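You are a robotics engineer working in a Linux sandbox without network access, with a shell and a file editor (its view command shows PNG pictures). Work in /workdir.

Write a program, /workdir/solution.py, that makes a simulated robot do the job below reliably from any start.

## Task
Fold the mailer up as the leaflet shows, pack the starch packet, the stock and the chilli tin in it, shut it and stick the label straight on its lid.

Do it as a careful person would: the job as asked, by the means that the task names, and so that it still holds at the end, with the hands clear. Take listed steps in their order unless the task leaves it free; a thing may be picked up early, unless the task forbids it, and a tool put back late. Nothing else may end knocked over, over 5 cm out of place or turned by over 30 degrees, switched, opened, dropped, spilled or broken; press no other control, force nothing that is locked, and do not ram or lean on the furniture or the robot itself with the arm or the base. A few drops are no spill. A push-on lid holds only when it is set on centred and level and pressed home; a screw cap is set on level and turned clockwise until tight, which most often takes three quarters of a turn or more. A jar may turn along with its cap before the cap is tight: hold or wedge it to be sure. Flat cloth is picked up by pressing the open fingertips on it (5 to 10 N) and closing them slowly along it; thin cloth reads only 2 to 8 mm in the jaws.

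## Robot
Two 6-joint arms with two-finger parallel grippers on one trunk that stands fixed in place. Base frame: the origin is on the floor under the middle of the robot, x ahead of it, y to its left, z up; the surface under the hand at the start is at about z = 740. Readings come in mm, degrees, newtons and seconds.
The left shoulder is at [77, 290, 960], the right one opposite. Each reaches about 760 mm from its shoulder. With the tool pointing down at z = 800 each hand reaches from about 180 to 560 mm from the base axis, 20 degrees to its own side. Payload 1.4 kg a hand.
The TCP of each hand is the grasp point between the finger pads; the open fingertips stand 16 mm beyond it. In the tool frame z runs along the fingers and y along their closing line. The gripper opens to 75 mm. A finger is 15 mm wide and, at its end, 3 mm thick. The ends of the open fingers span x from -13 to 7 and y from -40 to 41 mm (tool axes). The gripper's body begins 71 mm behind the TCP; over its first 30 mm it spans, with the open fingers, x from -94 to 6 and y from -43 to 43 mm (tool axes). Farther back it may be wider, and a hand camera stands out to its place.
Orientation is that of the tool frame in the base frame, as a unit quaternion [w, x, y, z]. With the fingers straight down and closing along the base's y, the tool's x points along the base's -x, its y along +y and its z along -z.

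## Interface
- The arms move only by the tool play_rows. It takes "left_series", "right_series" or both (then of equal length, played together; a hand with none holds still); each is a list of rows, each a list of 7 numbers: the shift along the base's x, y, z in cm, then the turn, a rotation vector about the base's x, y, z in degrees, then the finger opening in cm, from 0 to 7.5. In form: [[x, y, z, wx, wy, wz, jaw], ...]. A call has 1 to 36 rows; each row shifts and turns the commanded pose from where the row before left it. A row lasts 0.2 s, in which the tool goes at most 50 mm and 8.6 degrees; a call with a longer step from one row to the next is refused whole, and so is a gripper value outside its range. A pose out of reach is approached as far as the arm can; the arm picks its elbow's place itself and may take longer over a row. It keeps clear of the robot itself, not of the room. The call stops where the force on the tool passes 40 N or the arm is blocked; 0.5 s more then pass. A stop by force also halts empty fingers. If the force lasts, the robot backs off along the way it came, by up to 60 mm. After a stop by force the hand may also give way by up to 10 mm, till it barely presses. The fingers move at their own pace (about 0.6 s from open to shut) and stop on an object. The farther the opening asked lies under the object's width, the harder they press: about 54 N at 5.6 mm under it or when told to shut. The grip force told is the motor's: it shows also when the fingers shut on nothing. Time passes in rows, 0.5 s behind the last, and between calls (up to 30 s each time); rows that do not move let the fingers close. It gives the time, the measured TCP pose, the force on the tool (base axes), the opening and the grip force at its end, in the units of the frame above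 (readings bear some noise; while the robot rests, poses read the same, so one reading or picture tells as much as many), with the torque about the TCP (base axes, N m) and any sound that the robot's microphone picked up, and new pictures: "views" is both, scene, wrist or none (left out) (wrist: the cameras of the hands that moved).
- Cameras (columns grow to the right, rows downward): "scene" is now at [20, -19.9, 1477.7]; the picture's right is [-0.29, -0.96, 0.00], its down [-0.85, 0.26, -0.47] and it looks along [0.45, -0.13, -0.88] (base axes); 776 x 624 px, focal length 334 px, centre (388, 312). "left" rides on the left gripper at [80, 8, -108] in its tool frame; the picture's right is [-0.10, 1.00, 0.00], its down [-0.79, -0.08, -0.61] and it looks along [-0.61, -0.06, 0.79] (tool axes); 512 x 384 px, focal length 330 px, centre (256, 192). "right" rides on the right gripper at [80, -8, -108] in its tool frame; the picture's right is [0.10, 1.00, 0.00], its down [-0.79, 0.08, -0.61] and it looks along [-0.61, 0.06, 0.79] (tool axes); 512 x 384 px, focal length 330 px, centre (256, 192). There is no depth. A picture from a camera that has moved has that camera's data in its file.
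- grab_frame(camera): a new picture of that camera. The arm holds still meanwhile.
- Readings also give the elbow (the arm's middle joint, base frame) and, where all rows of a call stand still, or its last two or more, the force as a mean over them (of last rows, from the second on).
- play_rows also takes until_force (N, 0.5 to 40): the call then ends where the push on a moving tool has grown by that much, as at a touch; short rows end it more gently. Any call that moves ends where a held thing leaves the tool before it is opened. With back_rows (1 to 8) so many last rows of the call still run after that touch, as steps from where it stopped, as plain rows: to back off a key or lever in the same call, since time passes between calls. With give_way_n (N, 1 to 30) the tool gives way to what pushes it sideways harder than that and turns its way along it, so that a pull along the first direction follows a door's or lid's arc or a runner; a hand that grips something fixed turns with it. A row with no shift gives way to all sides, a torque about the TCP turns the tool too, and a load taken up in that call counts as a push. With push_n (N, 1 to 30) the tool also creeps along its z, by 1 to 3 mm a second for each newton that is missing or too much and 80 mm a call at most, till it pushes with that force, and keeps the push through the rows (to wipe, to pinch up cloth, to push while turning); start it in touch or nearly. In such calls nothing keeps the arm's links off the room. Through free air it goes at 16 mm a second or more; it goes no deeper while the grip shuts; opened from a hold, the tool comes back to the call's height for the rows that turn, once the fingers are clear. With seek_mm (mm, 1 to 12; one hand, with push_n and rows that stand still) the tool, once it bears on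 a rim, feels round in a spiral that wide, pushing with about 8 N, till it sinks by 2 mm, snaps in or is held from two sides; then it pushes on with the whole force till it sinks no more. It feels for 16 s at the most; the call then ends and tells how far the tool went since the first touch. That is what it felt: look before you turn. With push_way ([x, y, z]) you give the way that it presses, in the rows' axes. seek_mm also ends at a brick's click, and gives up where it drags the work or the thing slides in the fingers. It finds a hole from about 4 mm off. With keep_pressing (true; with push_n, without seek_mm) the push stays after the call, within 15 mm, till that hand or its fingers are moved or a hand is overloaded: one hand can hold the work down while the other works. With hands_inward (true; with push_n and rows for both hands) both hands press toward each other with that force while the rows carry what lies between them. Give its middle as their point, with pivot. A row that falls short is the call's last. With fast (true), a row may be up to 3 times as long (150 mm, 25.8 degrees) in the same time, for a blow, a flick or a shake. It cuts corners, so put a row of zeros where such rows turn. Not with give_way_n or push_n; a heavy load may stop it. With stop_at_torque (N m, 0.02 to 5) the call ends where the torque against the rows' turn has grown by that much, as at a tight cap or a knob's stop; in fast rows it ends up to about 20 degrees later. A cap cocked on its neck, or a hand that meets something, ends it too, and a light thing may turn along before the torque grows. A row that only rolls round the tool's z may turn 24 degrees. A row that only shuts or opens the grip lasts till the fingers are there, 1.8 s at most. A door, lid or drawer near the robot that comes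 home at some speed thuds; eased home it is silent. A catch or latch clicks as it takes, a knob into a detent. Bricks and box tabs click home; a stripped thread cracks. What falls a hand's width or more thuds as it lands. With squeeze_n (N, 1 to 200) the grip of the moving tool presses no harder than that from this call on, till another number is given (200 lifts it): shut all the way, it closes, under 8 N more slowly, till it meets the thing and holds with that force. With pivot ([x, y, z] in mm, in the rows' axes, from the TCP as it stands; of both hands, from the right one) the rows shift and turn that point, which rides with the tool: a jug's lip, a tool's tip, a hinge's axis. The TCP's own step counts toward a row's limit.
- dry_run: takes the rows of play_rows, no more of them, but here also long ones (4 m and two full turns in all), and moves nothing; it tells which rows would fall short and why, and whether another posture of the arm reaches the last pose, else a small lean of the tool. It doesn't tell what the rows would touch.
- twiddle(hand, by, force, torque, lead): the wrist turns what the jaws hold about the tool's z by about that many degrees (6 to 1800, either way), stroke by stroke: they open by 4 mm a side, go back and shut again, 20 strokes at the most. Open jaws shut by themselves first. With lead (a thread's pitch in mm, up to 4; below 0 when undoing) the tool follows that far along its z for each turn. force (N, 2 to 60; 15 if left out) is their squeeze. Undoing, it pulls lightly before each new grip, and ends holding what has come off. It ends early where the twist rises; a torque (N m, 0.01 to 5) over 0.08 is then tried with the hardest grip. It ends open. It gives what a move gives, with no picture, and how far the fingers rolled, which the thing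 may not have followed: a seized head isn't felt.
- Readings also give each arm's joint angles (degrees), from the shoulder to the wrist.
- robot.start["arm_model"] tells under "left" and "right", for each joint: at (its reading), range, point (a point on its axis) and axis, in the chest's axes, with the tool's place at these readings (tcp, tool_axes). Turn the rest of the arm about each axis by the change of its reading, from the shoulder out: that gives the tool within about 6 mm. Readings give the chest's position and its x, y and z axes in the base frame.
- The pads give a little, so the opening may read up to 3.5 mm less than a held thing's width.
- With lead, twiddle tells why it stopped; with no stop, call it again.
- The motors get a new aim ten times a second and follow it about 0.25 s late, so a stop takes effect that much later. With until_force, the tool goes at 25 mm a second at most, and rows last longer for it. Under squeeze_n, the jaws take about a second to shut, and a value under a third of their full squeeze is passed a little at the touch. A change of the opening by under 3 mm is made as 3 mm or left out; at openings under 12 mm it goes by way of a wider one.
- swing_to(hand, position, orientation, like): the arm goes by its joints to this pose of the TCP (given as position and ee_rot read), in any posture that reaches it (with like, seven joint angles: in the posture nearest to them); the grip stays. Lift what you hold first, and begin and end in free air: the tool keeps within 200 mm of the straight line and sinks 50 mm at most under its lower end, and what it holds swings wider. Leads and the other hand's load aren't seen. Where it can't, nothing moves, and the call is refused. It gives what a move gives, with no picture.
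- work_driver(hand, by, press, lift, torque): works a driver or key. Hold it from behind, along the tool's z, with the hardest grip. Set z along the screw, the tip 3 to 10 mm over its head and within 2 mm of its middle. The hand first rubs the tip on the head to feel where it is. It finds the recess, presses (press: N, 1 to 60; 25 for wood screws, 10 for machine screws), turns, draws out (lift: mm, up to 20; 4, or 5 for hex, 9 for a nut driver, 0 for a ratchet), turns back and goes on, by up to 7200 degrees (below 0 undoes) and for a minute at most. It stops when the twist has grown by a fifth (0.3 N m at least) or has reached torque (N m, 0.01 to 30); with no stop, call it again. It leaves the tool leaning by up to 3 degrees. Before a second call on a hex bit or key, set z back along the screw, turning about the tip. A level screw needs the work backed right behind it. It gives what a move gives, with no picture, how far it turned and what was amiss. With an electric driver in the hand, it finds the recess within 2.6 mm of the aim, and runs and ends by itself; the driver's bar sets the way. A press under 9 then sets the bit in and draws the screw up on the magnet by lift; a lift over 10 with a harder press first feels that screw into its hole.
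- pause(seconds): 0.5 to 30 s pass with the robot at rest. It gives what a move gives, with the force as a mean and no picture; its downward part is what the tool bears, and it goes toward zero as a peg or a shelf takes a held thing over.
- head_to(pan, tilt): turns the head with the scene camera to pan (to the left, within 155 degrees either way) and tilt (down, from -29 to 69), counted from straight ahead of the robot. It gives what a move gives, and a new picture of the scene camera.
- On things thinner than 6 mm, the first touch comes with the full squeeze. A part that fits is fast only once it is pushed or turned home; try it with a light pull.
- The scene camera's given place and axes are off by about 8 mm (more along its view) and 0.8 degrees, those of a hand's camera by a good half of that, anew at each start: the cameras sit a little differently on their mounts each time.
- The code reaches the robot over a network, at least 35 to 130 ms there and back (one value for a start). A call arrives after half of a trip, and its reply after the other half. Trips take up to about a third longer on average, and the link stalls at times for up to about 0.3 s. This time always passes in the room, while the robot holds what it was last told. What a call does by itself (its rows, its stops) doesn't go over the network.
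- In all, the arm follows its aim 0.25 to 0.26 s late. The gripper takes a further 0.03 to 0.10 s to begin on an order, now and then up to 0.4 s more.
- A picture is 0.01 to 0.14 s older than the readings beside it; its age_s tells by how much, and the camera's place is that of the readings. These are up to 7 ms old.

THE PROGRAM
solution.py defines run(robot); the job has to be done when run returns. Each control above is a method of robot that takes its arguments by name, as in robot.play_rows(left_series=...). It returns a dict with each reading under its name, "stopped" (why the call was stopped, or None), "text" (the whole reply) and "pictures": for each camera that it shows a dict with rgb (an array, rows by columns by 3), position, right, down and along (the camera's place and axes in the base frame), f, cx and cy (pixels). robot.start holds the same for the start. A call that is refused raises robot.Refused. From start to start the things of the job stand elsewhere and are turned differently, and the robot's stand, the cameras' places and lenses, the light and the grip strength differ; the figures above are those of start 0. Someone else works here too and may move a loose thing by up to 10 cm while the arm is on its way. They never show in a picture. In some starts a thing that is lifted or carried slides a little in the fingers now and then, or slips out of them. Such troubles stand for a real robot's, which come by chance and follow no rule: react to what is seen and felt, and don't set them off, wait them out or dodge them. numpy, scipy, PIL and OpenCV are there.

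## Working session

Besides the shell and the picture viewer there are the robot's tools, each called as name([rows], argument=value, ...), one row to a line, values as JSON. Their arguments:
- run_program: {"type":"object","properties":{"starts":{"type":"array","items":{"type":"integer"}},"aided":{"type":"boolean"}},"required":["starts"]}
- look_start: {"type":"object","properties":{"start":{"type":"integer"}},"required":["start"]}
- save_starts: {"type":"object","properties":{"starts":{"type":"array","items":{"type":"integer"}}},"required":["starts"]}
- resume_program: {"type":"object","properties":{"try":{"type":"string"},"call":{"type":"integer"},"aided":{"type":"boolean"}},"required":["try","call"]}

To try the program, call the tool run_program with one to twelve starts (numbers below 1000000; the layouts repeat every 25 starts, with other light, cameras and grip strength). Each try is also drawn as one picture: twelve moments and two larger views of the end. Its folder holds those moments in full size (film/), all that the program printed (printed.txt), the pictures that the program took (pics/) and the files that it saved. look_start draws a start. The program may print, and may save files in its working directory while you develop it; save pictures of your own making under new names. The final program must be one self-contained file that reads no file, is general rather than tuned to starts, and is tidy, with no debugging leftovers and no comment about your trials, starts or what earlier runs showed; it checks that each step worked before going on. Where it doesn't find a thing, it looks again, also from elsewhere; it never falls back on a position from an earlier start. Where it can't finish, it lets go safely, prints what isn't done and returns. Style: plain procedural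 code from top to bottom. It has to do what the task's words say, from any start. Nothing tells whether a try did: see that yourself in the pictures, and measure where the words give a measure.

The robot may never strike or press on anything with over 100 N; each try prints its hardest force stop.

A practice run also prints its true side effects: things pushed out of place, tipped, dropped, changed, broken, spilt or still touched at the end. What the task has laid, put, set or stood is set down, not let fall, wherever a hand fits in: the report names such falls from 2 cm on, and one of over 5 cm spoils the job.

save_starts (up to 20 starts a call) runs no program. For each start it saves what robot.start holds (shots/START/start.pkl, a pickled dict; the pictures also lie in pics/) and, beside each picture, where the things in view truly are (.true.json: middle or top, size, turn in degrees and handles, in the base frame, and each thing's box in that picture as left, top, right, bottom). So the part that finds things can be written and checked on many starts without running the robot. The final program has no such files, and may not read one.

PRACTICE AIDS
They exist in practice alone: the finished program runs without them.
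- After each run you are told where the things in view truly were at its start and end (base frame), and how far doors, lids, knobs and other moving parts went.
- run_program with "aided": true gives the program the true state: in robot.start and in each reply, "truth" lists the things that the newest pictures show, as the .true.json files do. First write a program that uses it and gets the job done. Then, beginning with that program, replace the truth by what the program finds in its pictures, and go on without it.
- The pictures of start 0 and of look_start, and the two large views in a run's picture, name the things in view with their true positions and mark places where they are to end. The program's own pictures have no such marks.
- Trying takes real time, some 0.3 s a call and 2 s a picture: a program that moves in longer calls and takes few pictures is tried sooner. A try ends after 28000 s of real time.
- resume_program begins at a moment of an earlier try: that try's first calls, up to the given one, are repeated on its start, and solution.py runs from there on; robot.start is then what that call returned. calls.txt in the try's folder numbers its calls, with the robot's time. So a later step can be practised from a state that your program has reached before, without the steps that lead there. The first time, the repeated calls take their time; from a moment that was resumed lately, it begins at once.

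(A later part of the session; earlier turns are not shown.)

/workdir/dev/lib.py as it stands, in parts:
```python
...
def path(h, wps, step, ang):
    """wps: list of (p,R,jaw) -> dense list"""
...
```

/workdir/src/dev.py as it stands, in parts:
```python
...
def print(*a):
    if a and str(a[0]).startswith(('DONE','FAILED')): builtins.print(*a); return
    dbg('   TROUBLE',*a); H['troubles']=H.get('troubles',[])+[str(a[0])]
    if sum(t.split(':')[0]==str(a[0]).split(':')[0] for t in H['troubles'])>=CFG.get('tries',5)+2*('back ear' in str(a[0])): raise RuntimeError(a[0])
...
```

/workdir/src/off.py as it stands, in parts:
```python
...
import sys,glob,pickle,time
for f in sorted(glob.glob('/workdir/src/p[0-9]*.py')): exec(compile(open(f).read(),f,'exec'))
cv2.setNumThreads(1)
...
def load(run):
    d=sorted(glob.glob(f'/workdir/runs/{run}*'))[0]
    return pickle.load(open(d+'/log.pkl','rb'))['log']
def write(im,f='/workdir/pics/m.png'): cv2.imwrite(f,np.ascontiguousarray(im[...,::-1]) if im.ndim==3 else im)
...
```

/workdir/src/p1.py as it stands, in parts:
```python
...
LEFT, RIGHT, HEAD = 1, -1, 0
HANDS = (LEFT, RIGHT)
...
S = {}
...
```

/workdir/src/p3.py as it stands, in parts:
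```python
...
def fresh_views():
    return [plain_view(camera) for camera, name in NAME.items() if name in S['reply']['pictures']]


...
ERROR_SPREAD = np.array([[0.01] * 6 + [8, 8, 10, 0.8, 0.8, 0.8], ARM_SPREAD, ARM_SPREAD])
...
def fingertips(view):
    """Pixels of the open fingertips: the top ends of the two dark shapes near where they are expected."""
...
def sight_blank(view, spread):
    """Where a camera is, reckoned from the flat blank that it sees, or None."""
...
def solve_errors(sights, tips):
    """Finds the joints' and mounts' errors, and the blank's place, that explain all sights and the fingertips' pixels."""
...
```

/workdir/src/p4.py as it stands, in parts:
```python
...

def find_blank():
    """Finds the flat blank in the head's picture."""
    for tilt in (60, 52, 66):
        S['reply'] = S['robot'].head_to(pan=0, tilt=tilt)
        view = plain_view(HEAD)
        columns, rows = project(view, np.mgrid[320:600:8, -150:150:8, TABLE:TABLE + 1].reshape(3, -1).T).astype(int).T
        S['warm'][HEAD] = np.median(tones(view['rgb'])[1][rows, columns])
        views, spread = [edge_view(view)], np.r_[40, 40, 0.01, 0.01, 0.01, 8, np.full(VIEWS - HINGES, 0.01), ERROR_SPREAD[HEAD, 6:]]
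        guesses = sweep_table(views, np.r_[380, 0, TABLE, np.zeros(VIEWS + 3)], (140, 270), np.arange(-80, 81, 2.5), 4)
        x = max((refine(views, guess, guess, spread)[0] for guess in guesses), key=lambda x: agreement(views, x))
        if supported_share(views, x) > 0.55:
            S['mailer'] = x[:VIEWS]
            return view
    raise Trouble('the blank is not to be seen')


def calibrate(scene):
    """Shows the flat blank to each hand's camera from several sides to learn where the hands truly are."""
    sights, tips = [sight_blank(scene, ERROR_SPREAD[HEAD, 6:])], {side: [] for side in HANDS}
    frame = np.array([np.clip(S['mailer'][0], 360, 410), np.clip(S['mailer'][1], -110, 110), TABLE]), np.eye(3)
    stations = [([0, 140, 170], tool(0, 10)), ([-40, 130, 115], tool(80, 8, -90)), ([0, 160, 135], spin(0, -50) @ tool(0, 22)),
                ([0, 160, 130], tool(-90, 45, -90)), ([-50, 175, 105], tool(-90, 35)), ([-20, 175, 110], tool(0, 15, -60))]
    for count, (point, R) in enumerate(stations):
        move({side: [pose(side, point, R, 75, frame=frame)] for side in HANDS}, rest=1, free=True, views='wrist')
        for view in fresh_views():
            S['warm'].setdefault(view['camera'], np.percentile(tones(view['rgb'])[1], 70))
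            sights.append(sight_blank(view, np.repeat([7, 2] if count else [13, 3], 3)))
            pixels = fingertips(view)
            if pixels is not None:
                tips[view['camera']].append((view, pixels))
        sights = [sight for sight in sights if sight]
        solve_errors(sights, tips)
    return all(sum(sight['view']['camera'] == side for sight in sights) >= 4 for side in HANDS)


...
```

View /workdir/pics/m.png

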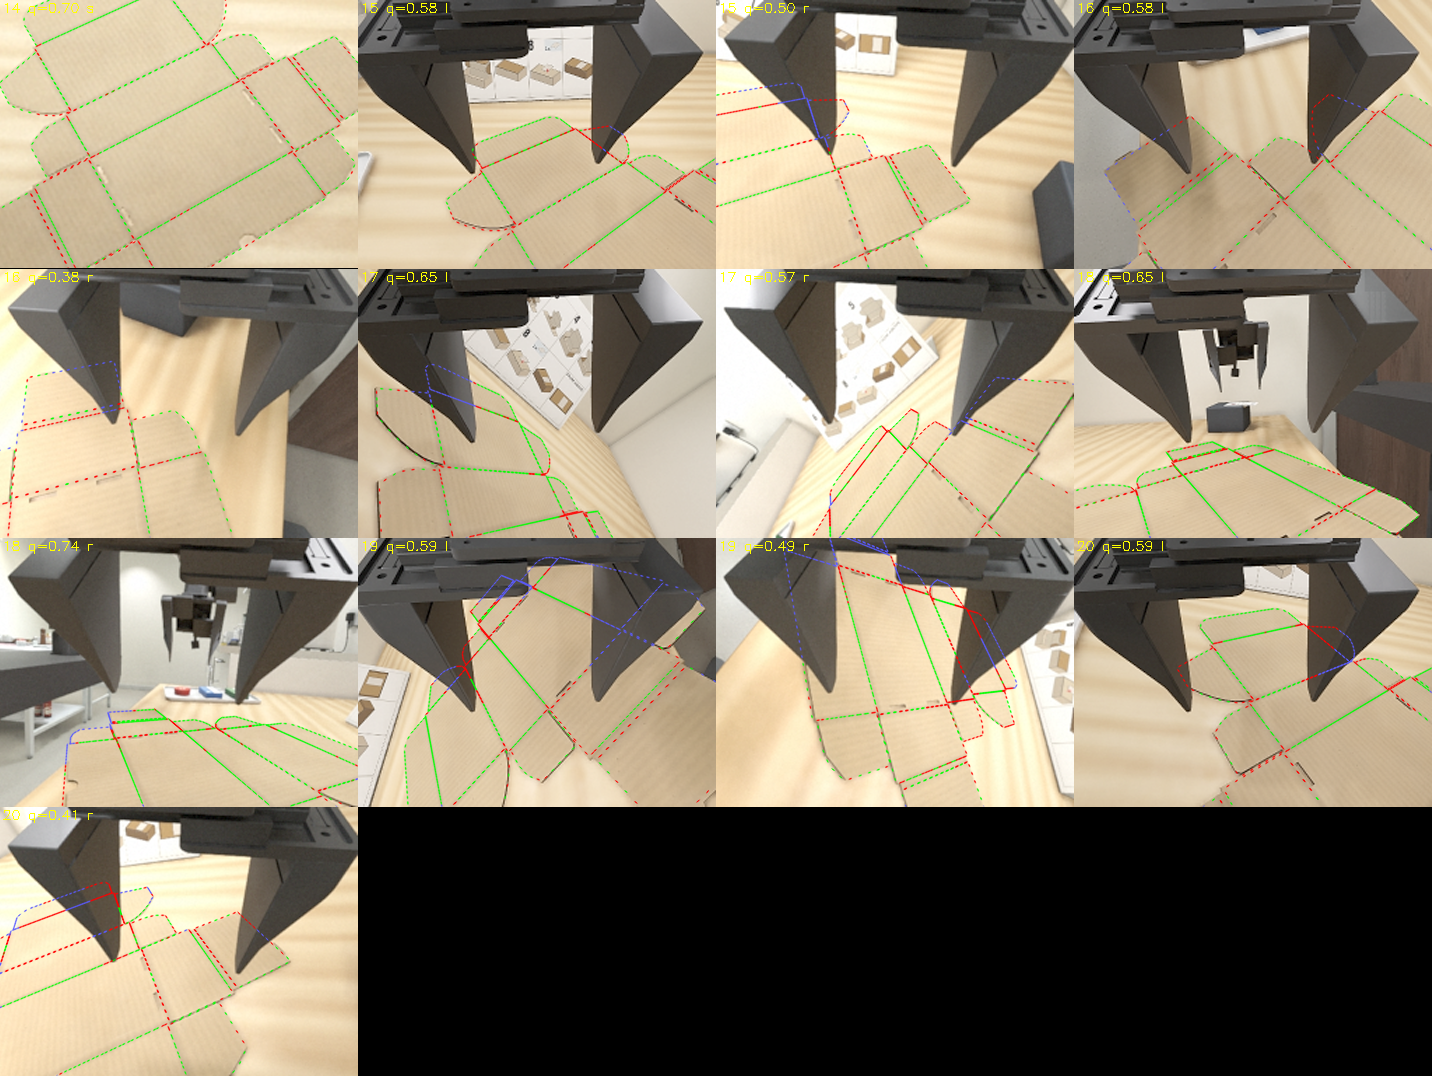

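```bash
cd /workdir; grep -n "ARM_SPREAD =" src/p3.py; sed -n '/^def tip_pixels/,/^def sight_blank/p' src/p3.py; nproc; cat > /tmp/c2.py <<'E'
import sys; sys.path.insert(0,'/workdir/src')
from off import *
from multiprocessing import Pool
def job(d):
    P=pickle.load(open(d+'/log.pkl','rb'))
    if P['gauge'] is None: return None
    S.update(P['S']); S['errors']=np.zeros((3,12)); S['warm']=P['S']['warm']; S['random']=np.random.default_rng(0)
    L=[e for e in P['log'] if 'find_blank' in e['where'] or 'calibrate' in e['where']]
    k=max(i for i,e in enumerate(L) if 'find_blank' in e['where']); L=L[k:]
    class R:
        def head_to(s,**k): return L[0]['r']
    S['robot']=R(); scene=find_blank(); head=S['mailer'][[0,1,5]].copy()
    sights,tips=[sight_blank(scene,ERROR_SPREAD[HEAD,6:])],{s:[] for s in HANDS}; miss=[]
    for count,e in enumerate(L[1:]):
        S['reply']=e['r']
        for view in fresh_views():
            sights.append(sight_blank(view,np.repeat([7,2] if count else [13,3],3)))
            if not sights[-1]: miss.append((count,view['camera']))
            px=fingertips(view)
            if px is not None: tips[view['camera']].append((view,px))
        sights=[s for s in sights if s]; solve_errors(sights,tips)
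    for s in sights: s['view']=dict(s['view'],rgb=None)
    tips={k:[(dict(v,rgb=None),p) for v,p in t] for k,t in tips.items()}
    return dict(run=d[-12:],sights=sights,tips=tips,truth=P['gauge'][0],head=head,est=S['mailer'][[0,1,5]].copy(),errors=S['errors'],miss=miss)
with Pool(4) as p: out=[o for o in p.map(job,[d for d in sorted(glob.glob('/workdir/runs/08[023]_*')) if os.path.exists(d+'/log.pkl')]) if o]
pickle.dump(out,open('/tmp/sights.pkl','wb'))
for o in out: print(o['run'],'head',o['head']-o['truth'],'est',o['est']-o['truth'],o['errors'][0,6:],o['miss'])
E
time python3 /tmp/c2.py
```

```text
220:ARM_SPREAD = [1.2, 1.3, 1.8, 2.4, 1.6, 2.2, 4, 4, 5, 0.5, 0.5, 0.5]
def tip_pixels(view, errors):
    p, R = forward(view['camera'], view['joints'] + errors[:6])[:2]
    position, axes = true_camera(view, errors)
    return project(dict(view, position=position, axes=axes), p + OPEN_TIPS @ R.T)


def fingertips(view):
    """Pixels of the open fingertips: the top ends of the two dark shapes near where they are expected."""
    tips = []
    for column, row in np.round(tip_pixels(view, np.zeros(12))).astype(int):
        patch = cv2.resize(view['rgb'][row - 35:row + 45, column - 35:column + 35].max(2), None, fx=4, fy=4, interpolation=cv2.INTER_CUBIC)
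        light, dark = np.median(patch[:60]), np.percentile(patch[-60:], 10)
        count, labels, stats, _ = cv2.connectedComponentsWithStats((patch < (light + dark) / 2).astype(np.uint8))
        if count < 2 or light < 1.8 * dark:
            return None
        rows, columns = np.nonzero(labels == 1 + stats[1:, cv2.CC_STAT_AREA].argmax())
        tips.append([column - 35 + (columns[rows < rows.min() + 12].mean() + 0.5) / 4, row - 35 + rows.min() / 4])
    return np.array(tips)


def sight_blank(view, spread):
2
080_start100 head [-4.1  7.1 -0.3] est [-0.8  1.8 -0. ] [ 2.6 -5.9  1.3 -0.5 -0.4  0.2] []
080_start101 head [-4.8 -2.   0. ] est [ 6.5 -3.2  0.2] [ 11.8  -1.7 -14.5   0.1   0.2   0. ] []
080_start103 head [-5.3  2.3  0.6] est [-7.1 -4.7 -0.3] [-2.  -1.3 -1.9 -0.6 -0.2 -0.9] []
080_start105 head [8.2 6.4 0. ] est [ 0.4 17.7  1.2] [-10.4   2.8   1.8  -0.5  -0.2   1.1] []
080_start108 head [7.3 5.3 0.7] est [-6.  -3.8 -0.7] [-12.9  -2.1   2.6  -0.7  -0.   -1.4] []
080_start111 head [  9.5 -10.2  -0.2] est [-6.2  0.8  0.2] [-15.6   8.1   2.1  -0.3   0.6   0.4] []
080_start112 head [ 5.4 -9.  -0.3] est [-13.1   1.7   1.2] [-15.    1.9  -9.4  -0.1   0.6   1.5] []
080_start113 head [-10.9   2.5  -0.3] est [-5.1  2.7  0.1] [ 6.6 -2.1 -4.6 -0.3 -0.2  0.5] []
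080_start116 head [  9.7 -10.9  -0.7] est [ 1.9 -2.  -0.5] [-7.7  7.1  0.8  0.7 -0.2  0.2] []
080_start120 head [-3.3 -1.  -0.1] est [ 2.6 -7.5 -1.7] [ 4.8  0.6  4.9  0.2 -0.4 -1.5] []
080_start121 head [-5.3 -6.6 -0.3] est [-5.9  0.4  0.1] [-0.1  4.2 -0.1  0.1 -0.7  0.4] []
080_start123 head [9.4 2.7 0.2] est [-13.2   3.2   1.1] [-20.   -4.2   5.9   0.1   0.7   0.9] []
082_start100 head [-4.2  6.1 -0.3] est [-1.   0.9 -0.1] [ 2.7 -5.3  1.6 -0.5 -0.3  0.1] []
082_start101 head [-4.9 -1.5  0.1] est [ 6.4 -3.6  0.2] [ 11.5  -2.1 -14.7   0.1   0.2   0. ] []
082_start103 head [-4.9  2.8  0.6] est [-7.1 -6.  -0.4] [-2.5 -2.1 -2.9 -0.5 -0.3 -1. ] []
082_start105 head [8.7 6.5 0. ] est [ 1.2 16.5  1.3] [-10.3   0.8   1.6  -0.5  -0.2   1.3] []
082_start108 head [7.5 5.4 0.7] est [-6.4 -4.  -0.7] [-13.4  -2.5   2.5  -0.7  -0.   -1.3] []
082_start111 head [  9.2 -10.5  -0.2] est [-5.7  0.9  0.1] [-14.8   8.5   2.4  -0.3   0.6   0.4] []
082_start112 head [ 4.6 -8.8 -0.3] est [-14.1   1.9   1.3] [-15.    1.3  -8.9  -0.1   0.7   1.6] []
082_start113 head [-10.5   2.3  -0.4] est [-4.2  3.2  0.1] [ 7.3 -2.2 -4.9 -0.2 -0.2  0.5] []
082_start116 head [ 9.9 -9.6 -0.7] est [ 1.8 -1.3 -0.5] [-8.1  6.5  0.4  0.8 -0.2  0.2] []
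082_start120 head [-4.1 -0.9 -0.2] est [ 2.5 -8.5 -1.8] [ 5.5 -0.4  5.1  0.2 -0.4 -1.6] []
082_start121 head [-5.8 -7.2 -0.3] est [-6.   0.8  0.2] [ 0.2  4.9  0.7  0.1 -0.6  0.5] []
082_start123 head [11.1  1.9  0.2] est [-12.6   1.4   1. ] [-21.2  -4.6   3.7   0.    0.5   0.8] []
083_start100 head [-4.2  6.1 -0.3] est [-1.1  1.8 -0.1] [ 2.5 -4.8  1.6 -0.5 -0.3  0.2] []
083_start102 head [ 5.7 -5.5 -0.1] est [0.1 2.4 0.3] [-6.3  4.3  6.1  0.3 -0.   0.5] []
083_start104 head [-8.3  1.1  0.4] est [-4.6 -8.7 -1.6] [  7.4   1.9 -13.   -0.2   0.   -1.9] []
083_start105 head [8.7 6.5 0. ] est [ 0.9 17.6  1.3] [-10.6   2.1   1.6  -0.5  -0.2   1.2] []
083_start109 head [-5.8  8.5  0.1] est [-0.1  5.7  1. ] [ 5.7 -6.9  4.   0.  -0.2  0.9] []
083_start112 head [ 4.7 -8.5 -0.3] est [-14.5   1.8   1.4] [-15.5   0.6  -8.9  -0.    0.7   1.6] []
083_start113 head [-10.8   2.5  -0.3] est [-0.8 -0.9 -0.3] [ 9.3 -2.5 -5.  -0.3 -0.2  0. ] []
083_start114 head [ 5.5 -1.9 -0.4] est [ 0.5 -3.5 -0. ] [-4.9 -4.1 17.3 -0.4 -0.4  0.4] []
083_start116 head [ 9.7 -9.7 -0.6] est [ 1.8 -1.9 -0.5] [-7.9  6.2  0.4  0.8 -0.2  0.2] []
083_start119 head [ 4.1 -1.5  0.3] est [  2.5 -14.1  -3.2] [-2.4  8.4  7.1  0.1 -0.6 -3.4] [(1, -1), (5, -1)]
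083_start121 head [-5.8 -7.1 -0.2] est [-6.  -0.1  0.2] [ 0.1  4.4  0.7  0.1 -0.6  0.4] []
083_start124 head [10.   1.2  0.6] est [-1.6  3.7  0.7] [-11.4   1.4  10.9  -0.2   0.4   0.1] []
real	5m16.122s
user	9m38.068s
sys	0m25.176s
```

```bash
cd /workdir && ls -la src/ && wc -l src/*.py && cat src/p1.py
```

```text
total 140
drwxr-xr-x 2 agent agent  4096 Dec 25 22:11 .
drwxr-xr-x 8 agent agent  4096 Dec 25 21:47 ..
-rw-r--r-- 1 agent agent   386 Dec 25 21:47 build.py
-rw-r--r-- 1 agent agent  7381 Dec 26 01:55 dev.py
-rw-r--r-- 1 agent agent  1300 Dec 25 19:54 m.py
-rwxr-xr-x 1 agent agent   421 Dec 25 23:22 o.sh
-rw-r--r-- 1 agent agent  1823 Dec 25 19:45 off.py
-rw-r--r-- 1 agent agent 10516 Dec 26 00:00 p1.py
-rw-r--r-- 1 agent agent  3488 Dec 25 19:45 p2.py
-rw-r--r-- 1 agent agent 15028 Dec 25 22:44 p3.py
-rw-r--r-- 1 agent agent  6995 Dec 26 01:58 p4.py
-rw-r--r-- 1 agent agent 13331 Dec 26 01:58 p5.py
-rw-r--r-- 1 agent agent  8474 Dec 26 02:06 p6.py
-rw-r--r-- 1 agent agent  9869 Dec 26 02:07 p7.py
-rw-r--r-- 1 agent agent 14029 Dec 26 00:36 p8.py
-rw-r--r-- 1 agent agent  2923 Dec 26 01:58 p9.py
-rw-r--r-- 1 agent agent  1350 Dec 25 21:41 v.py
-rw-r--r-- 1 agent agent  1055 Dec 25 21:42 ve.py
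    5 src/build.py
  102 src/dev.py
   21 src/m.py
   30 src/off.py
  246 src/p1.py
   63 src/p2.py
  274 src/p3.py
  129 src/p4.py
  296 src/p5.py
  178 src/p6.py
  183 src/p7.py
  267 src/p8.py
   70 src/p9.py
   22 src/v.py
   15 src/ve.py
 1901 total
"""Folds the mailer, packs it, shuts it and labels it.

Lengths are in mm, angles in degrees, forces in N. The mailer's frame has its origin on the table under the middle
of the base, u toward the lid, v to the left and z up. Hand poses are written for the left hand in that frame and are
mirrored for the right one. An aim is (TCP, tool axes, jaw opening, force that the fingertips are to exert).
"""
import re
from contextlib import suppress

import cv2
import numpy as np
from scipy.optimize import least_squares
from scipy.spatial.transform import Rotation

LEFT, RIGHT, HEAD = 1, -1, 0
HANDS = (LEFT, RIGHT)
NAME = {LEFT: 'left', RIGHT: 'right', HEAD: 'scene'}
TABLE = 740.0
UP = np.array([0.0, 0, 1])
NO_PUSH = np.zeros(3)
S = {}


class Trouble(Exception):
    """A step did not go as planned."""


def require(condition, complaint):
    if not condition:
        raise Trouble(complaint)


# ---------------------------------------------------------------- arms

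DOWN = np.diag([-1.0, 1.0, -1.0])
MIRROR = np.diag([1.0, -1.0, 1.0])
TIP, PALM = np.array([2.0, 0, 16]), np.array([6.0, 0, -71])
LINKS = np.array([[20.1, 0, 0], [0, 0, 263.8], [-60.1, 0, 244.9], [0, 0, 73.8], [0, 0, 0], [43.9, 0, 166.3]])
LOWEST = np.array([-146.0, -86, 16, -88, 4, -118])
HIGHEST = np.array([171.0, 116, 173, 88, 176, 118])
STIFFNESS = np.array([80.0, 72, 65, 13, 13, 10])  # N m per radian
DEAD_BAND = np.array([0.18, 0.62, 0.4, 0.25, 0.3, 0.3])


def cos_sin(degrees):
    return np.cos(np.radians(degrees)), np.sin(np.radians(degrees))


def turn(vector):
    return Rotation.from_rotvec(vector, degrees=True).as_matrix()


def turn_of(R):
    return Rotation.from_matrix(R).as_rotvec(degrees=True)


def spin(axis, degrees):
    c, s = cos_sin(degrees)
    i, j = (axis + 1) % 3, (axis + 2) % 3
    R = np.eye(3)
    R[i, i], R[i, j], R[j, i], R[j, j] = c, -s, s, c
    return R


def forward(side, q):
    """TCP and tool axes at these joint angles, with a point on each joint's axis and that axis."""
    p, R, points, axes = np.array([60.0, side * 300, 959.8]), np.eye(3), [], []
    for angle, axis, sign, link in zip(q - [0, 0, 0, 0, 90, 0], (2, 1, 1, 1, 0, 2), (-side, 1, 1, 1, -side, -side), LINKS):
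        points.append(p)
        axes.append(sign * R[:, axis])
        R = R @ spin(axis, sign * angle)
        p = p + R @ link
    return p, R, np.array(points), np.array(axes)


def inverse(side, p, R):
    wrist = p - R @ LINKS[5] - [60, side * 300, 959.8]
    heading = np.degrees(np.arctan2(wrist[1], wrist[0]))
    local = spin(2, -heading) @ R
    pitch = np.degrees(np.arctan2(local[0, 2], local[2, 2])) % 360
    swing = np.degrees(np.arcsin(np.clip(local[1, 2], -1, 1)))
    rest = spin(0, swing) @ spin(1, -pitch) @ local
    roll = np.degrees(np.arctan2(rest[1, 0], rest[0, 0]))
    c, s = cos_sin(pitch)
    out, up = np.hypot(wrist[0], wrist[1]) - 20.1 - 73.8 * s, wrist[2] - 73.8 * c
    upper, lower = 263.8, np.hypot(60.1, 244.9)
    bend = np.arccos(np.clip((out ** 2 + up ** 2 - upper ** 2 - lower ** 2) / (2 * upper * lower), -1, 1))
    shoulder = np.degrees(np.arctan2(out, up) - np.arctan2(lower * np.sin(bend), upper + lower * np.cos(bend)))
    elbow = np.degrees(bend + np.arctan2(60.1, 244.9))
    return np.array([-side * heading, shoulder, elbow, pitch - shoulder - elbow, 90 + side * swing, -side * roll])


def read_pose(side):
    w, x, y, z = S['reply'][NAME[side] + '_ee_rot']
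    return np.array(S['reply'][NAME[side] + '_position'], float), Rotation.from_quat([x, y, z, w]).as_matrix()


def opening(side):
    return S['reply'][NAME[side] + '_width']


def joints_for(side, aim):
    """The joint readings at which the hand is truly at the aim."""
    return inverse(side, *aim[:2]) - S['errors'][side][:6]


def measured(side):
    return forward(side, inverse(side, *read_pose(side)) + S['errors'][side][:6])[:2]


def leeway(side, aim):
    """Degrees left to the nearest joint limit."""
    q = joints_for(side, aim)
    return min((q - LOWEST).min(), (HIGHEST - q).min())


def within_reach(side, aim, offset=TIP, margin=1):
    """The aim, leaned forward about its fingertip as far as elbow and wrist need it."""
    R, tip, axis = aim[1], aim[0] + aim[1] @ offset, mailer_frame()[1][:, 1]
    for _ in range(30):
        q = joints_for(side, (tip - R @ offset, R))
        excess = max(LOWEST[2] + 3 * margin - q[2], q[3] + margin - HIGHEST[3])
        if excess <= 0:
            break
        R = turn(-min(2, 0.3 + excess / 3) * axis) @ R
    return tip - R @ offset, R, *aim[2:]


def tip_error(side):
    (p, R), aim = measured(side), S['aim'][side]
    return p + R @ TIP - aim[0] - aim[1] @ TIP


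def rebase(side, jaw):
    S['command'][side] = read_pose(side)
    S['aim'][side] = (*measured(side), jaw, NO_PUSH)
    S['lead'][side] = np.zeros(6)


def trim(side):
    """In free air, takes what the hand lacks of its aim into the next command."""
    (p, R), wanted, command = read_pose(side), forward(side, np.clip(joints_for(side, S['aim'][side]), LOWEST, HIGHEST)), S['command'][side]
    S['command'][side] = command[0] + p - wanted[0], R @ wanted[1].T @ command[1]


def between(start, aims, speed):
    dense = []
    for aim in aims:
        (p, R, jaw, push), rotation = start, turn_of(aim[1] @ start[1].T)
        count = np.ceil(max(np.linalg.norm(aim[0] - p) / speed, np.linalg.norm(rotation) / min(7.0, 1 + speed / 2),
                            np.linalg.norm(aim[3] - push) / max(2.0, speed / 5), 1e-3))
        for share in np.arange(1, count + 1) / count:
            dense.append((p + share * (aim[0] - p), turn(share * rotation) @ R, jaw + share * (aim[2] - jaw), push + share * (aim[3] - push)))
        start = aim
    return dense


def row_to(side, aim, contact):
    """The next row; it leads the soft joints by their dead band and by what the push bends them."""
    aim = within_reach(side, aim)
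    q = joints_for(side, aim)
    S['lead'][side] = np.clip(S['lead'][side] + 2 * (q - joints_for(side, S['aim'][side])), -DEAD_BAND, DEAD_BAND)
    p, R, points, axes = forward(side, q)
    torque = np.cross(axes, (p + R @ contact - points) / 1000) @ aim[3]
    p, R = forward(side, np.clip(q + S['lead'][side] + np.degrees(torque / STIFFNESS), LOWEST, HIGHEST))[:2]
    shift, rotation = p - S['command'][side][0], turn_of(R @ S['command'][side][1].T)
    shift, rotation = shift / max(1, np.linalg.norm(shift) / 49), rotation / max(1, np.linalg.norm(rotation) / 8.5)
    S['command'][side] = S['command'][side][0] + shift, turn(rotation) @ S['command'][side][1]
    S['aim'][side] = aim
    return [*map(float, shift / 10), *map(float, rotation), float(np.clip(aim[2] / 10, 0, 7.5))]


def move(paths, speed=35, rest=0, free=False, views='none', contact=TIP, **options):
    """Moves the hands through their lists of aims at so many mm a row. free: they end in free air."""
    dense = {side: between(S['aim'][side], aims, speed) for side, aims in paths.items()}
    done, count, short_rows = 0, max(map(len, dense.values())) + rest, 0
    while done < count:
        batch, commands, rows = range(done, min(count, done + 36)), [dict(S['command'])], {side: [] for side in dense}
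        for i in batch:
            for side, aims in dense.items():
                rows[side].append(row_to(side, aims[min(i, len(aims) - 1)], contact))
            commands.append(dict(S['command']))
        reply = S['reply'] = S['robot'].play_rows(**{NAME[side] + '_series': rows[side] for side in rows}, **options, views=views if batch.stop == count else 'none')
        S['clicks'] += str(reply.get('heard')).count('click')
        done, stopped = batch.stop, reply['stopped'] or ''
        short = {side: text for side in HANDS for key, text in reply.items() if key.startswith(NAME[side] + ' hand out of reach')}
        if 'left the tool' in stopped:  # card also jumps in the jaws; the callers check what they hold
            done = batch.start + int(re.search(r'\d+', stopped).group())
            count = max(count, done + 2)
            for side in HANDS:
                S['command'][side] = read_pose(side)
                dense.setdefault(side, [S['aim'][side]])
        elif stopped or short:
            row, lack = (float(re.search(pattern, ' '.join(short.values()) + ' row 0 by 99').group(1)) for pattern in (r'row (\d+)', r'by (\d+)'))
            short_rows += 1
            if stopped or lack > 15 or short_rows > 4:
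                for side in HANDS if stopped else paths:
                    rebase(side, 0 if S['aim'][side][2] == 0 and reply[NAME[side] + '_finger_force'] > 5 else opening(side))
                raise Trouble(stopped or 'a pose is out of reach')
            done, S['command'] = batch.start + int(row), commands[int(row)]  # a row that falls a little short only ends the call
            count = max(count, done + (views != 'none' and not reply['pictures']))
            for side in short:
                S['command'][side] = commands[int(row) - 1][side] if S['aim'][side][3].any() else read_pose(side)
    for side in paths if free else ():
        trim(side)


def tool(yaw=0, lean=0, toward=0):
    """Fingers down, turned by yaw, their tips then leaning out toward a heading."""
    return spin(2, toward) @ spin(1, -lean) @ spin(2, yaw - toward) @ DOWN


def mailer_frame():
    return np.array([*S['mailer'][:2], TABLE]), spin(2, S['mailer'][5])


def pose(side, point, R, jaw, finger=0, push=NO_PUSH, frame=None):
    """The aim that puts a fingertip (finger 1 or -1; 0: midway) at the point."""
    origin, axes = frame or mailer_frame()
    flip = MIRROR if side == RIGHT else np.eye(3)
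    R, tip, offset = axes @ flip @ R @ flip, origin + axes @ flip @ point, TIP + [0, side * finger * jaw / 2, 0]
    return within_reach(side, (tip - R @ offset, R, jaw, axes @ flip @ push), offset, 4)


def pressing(aim, force):
    return (*aim[:3], -force * UP)


def backed(aim, distance, jaw=None):
    return aim[0] - distance * aim[1][:, 2], aim[1], aim[2] if jaw is None else jaw, NO_PUSH


def raised(aim, height):
    return aim[0] + height * UP, aim[1], aim[2], NO_PUSH


def swung(aim, point, vector, force=0):
    """The aim turned about a point; point and rotation vector are in the mailer's frame."""
    origin, axes = mailer_frame()
    centre, R = origin + axes @ point, turn(axes @ vector)
    return centre + R @ (aim[0] - centre), R @ aim[1], aim[2], -force * UP


def rise(side, height=130):
    aim = S['aim'][side]
    return [raised(aim, 0), raised(aim, max(0, TABLE + height - aim[0][2]))]
```

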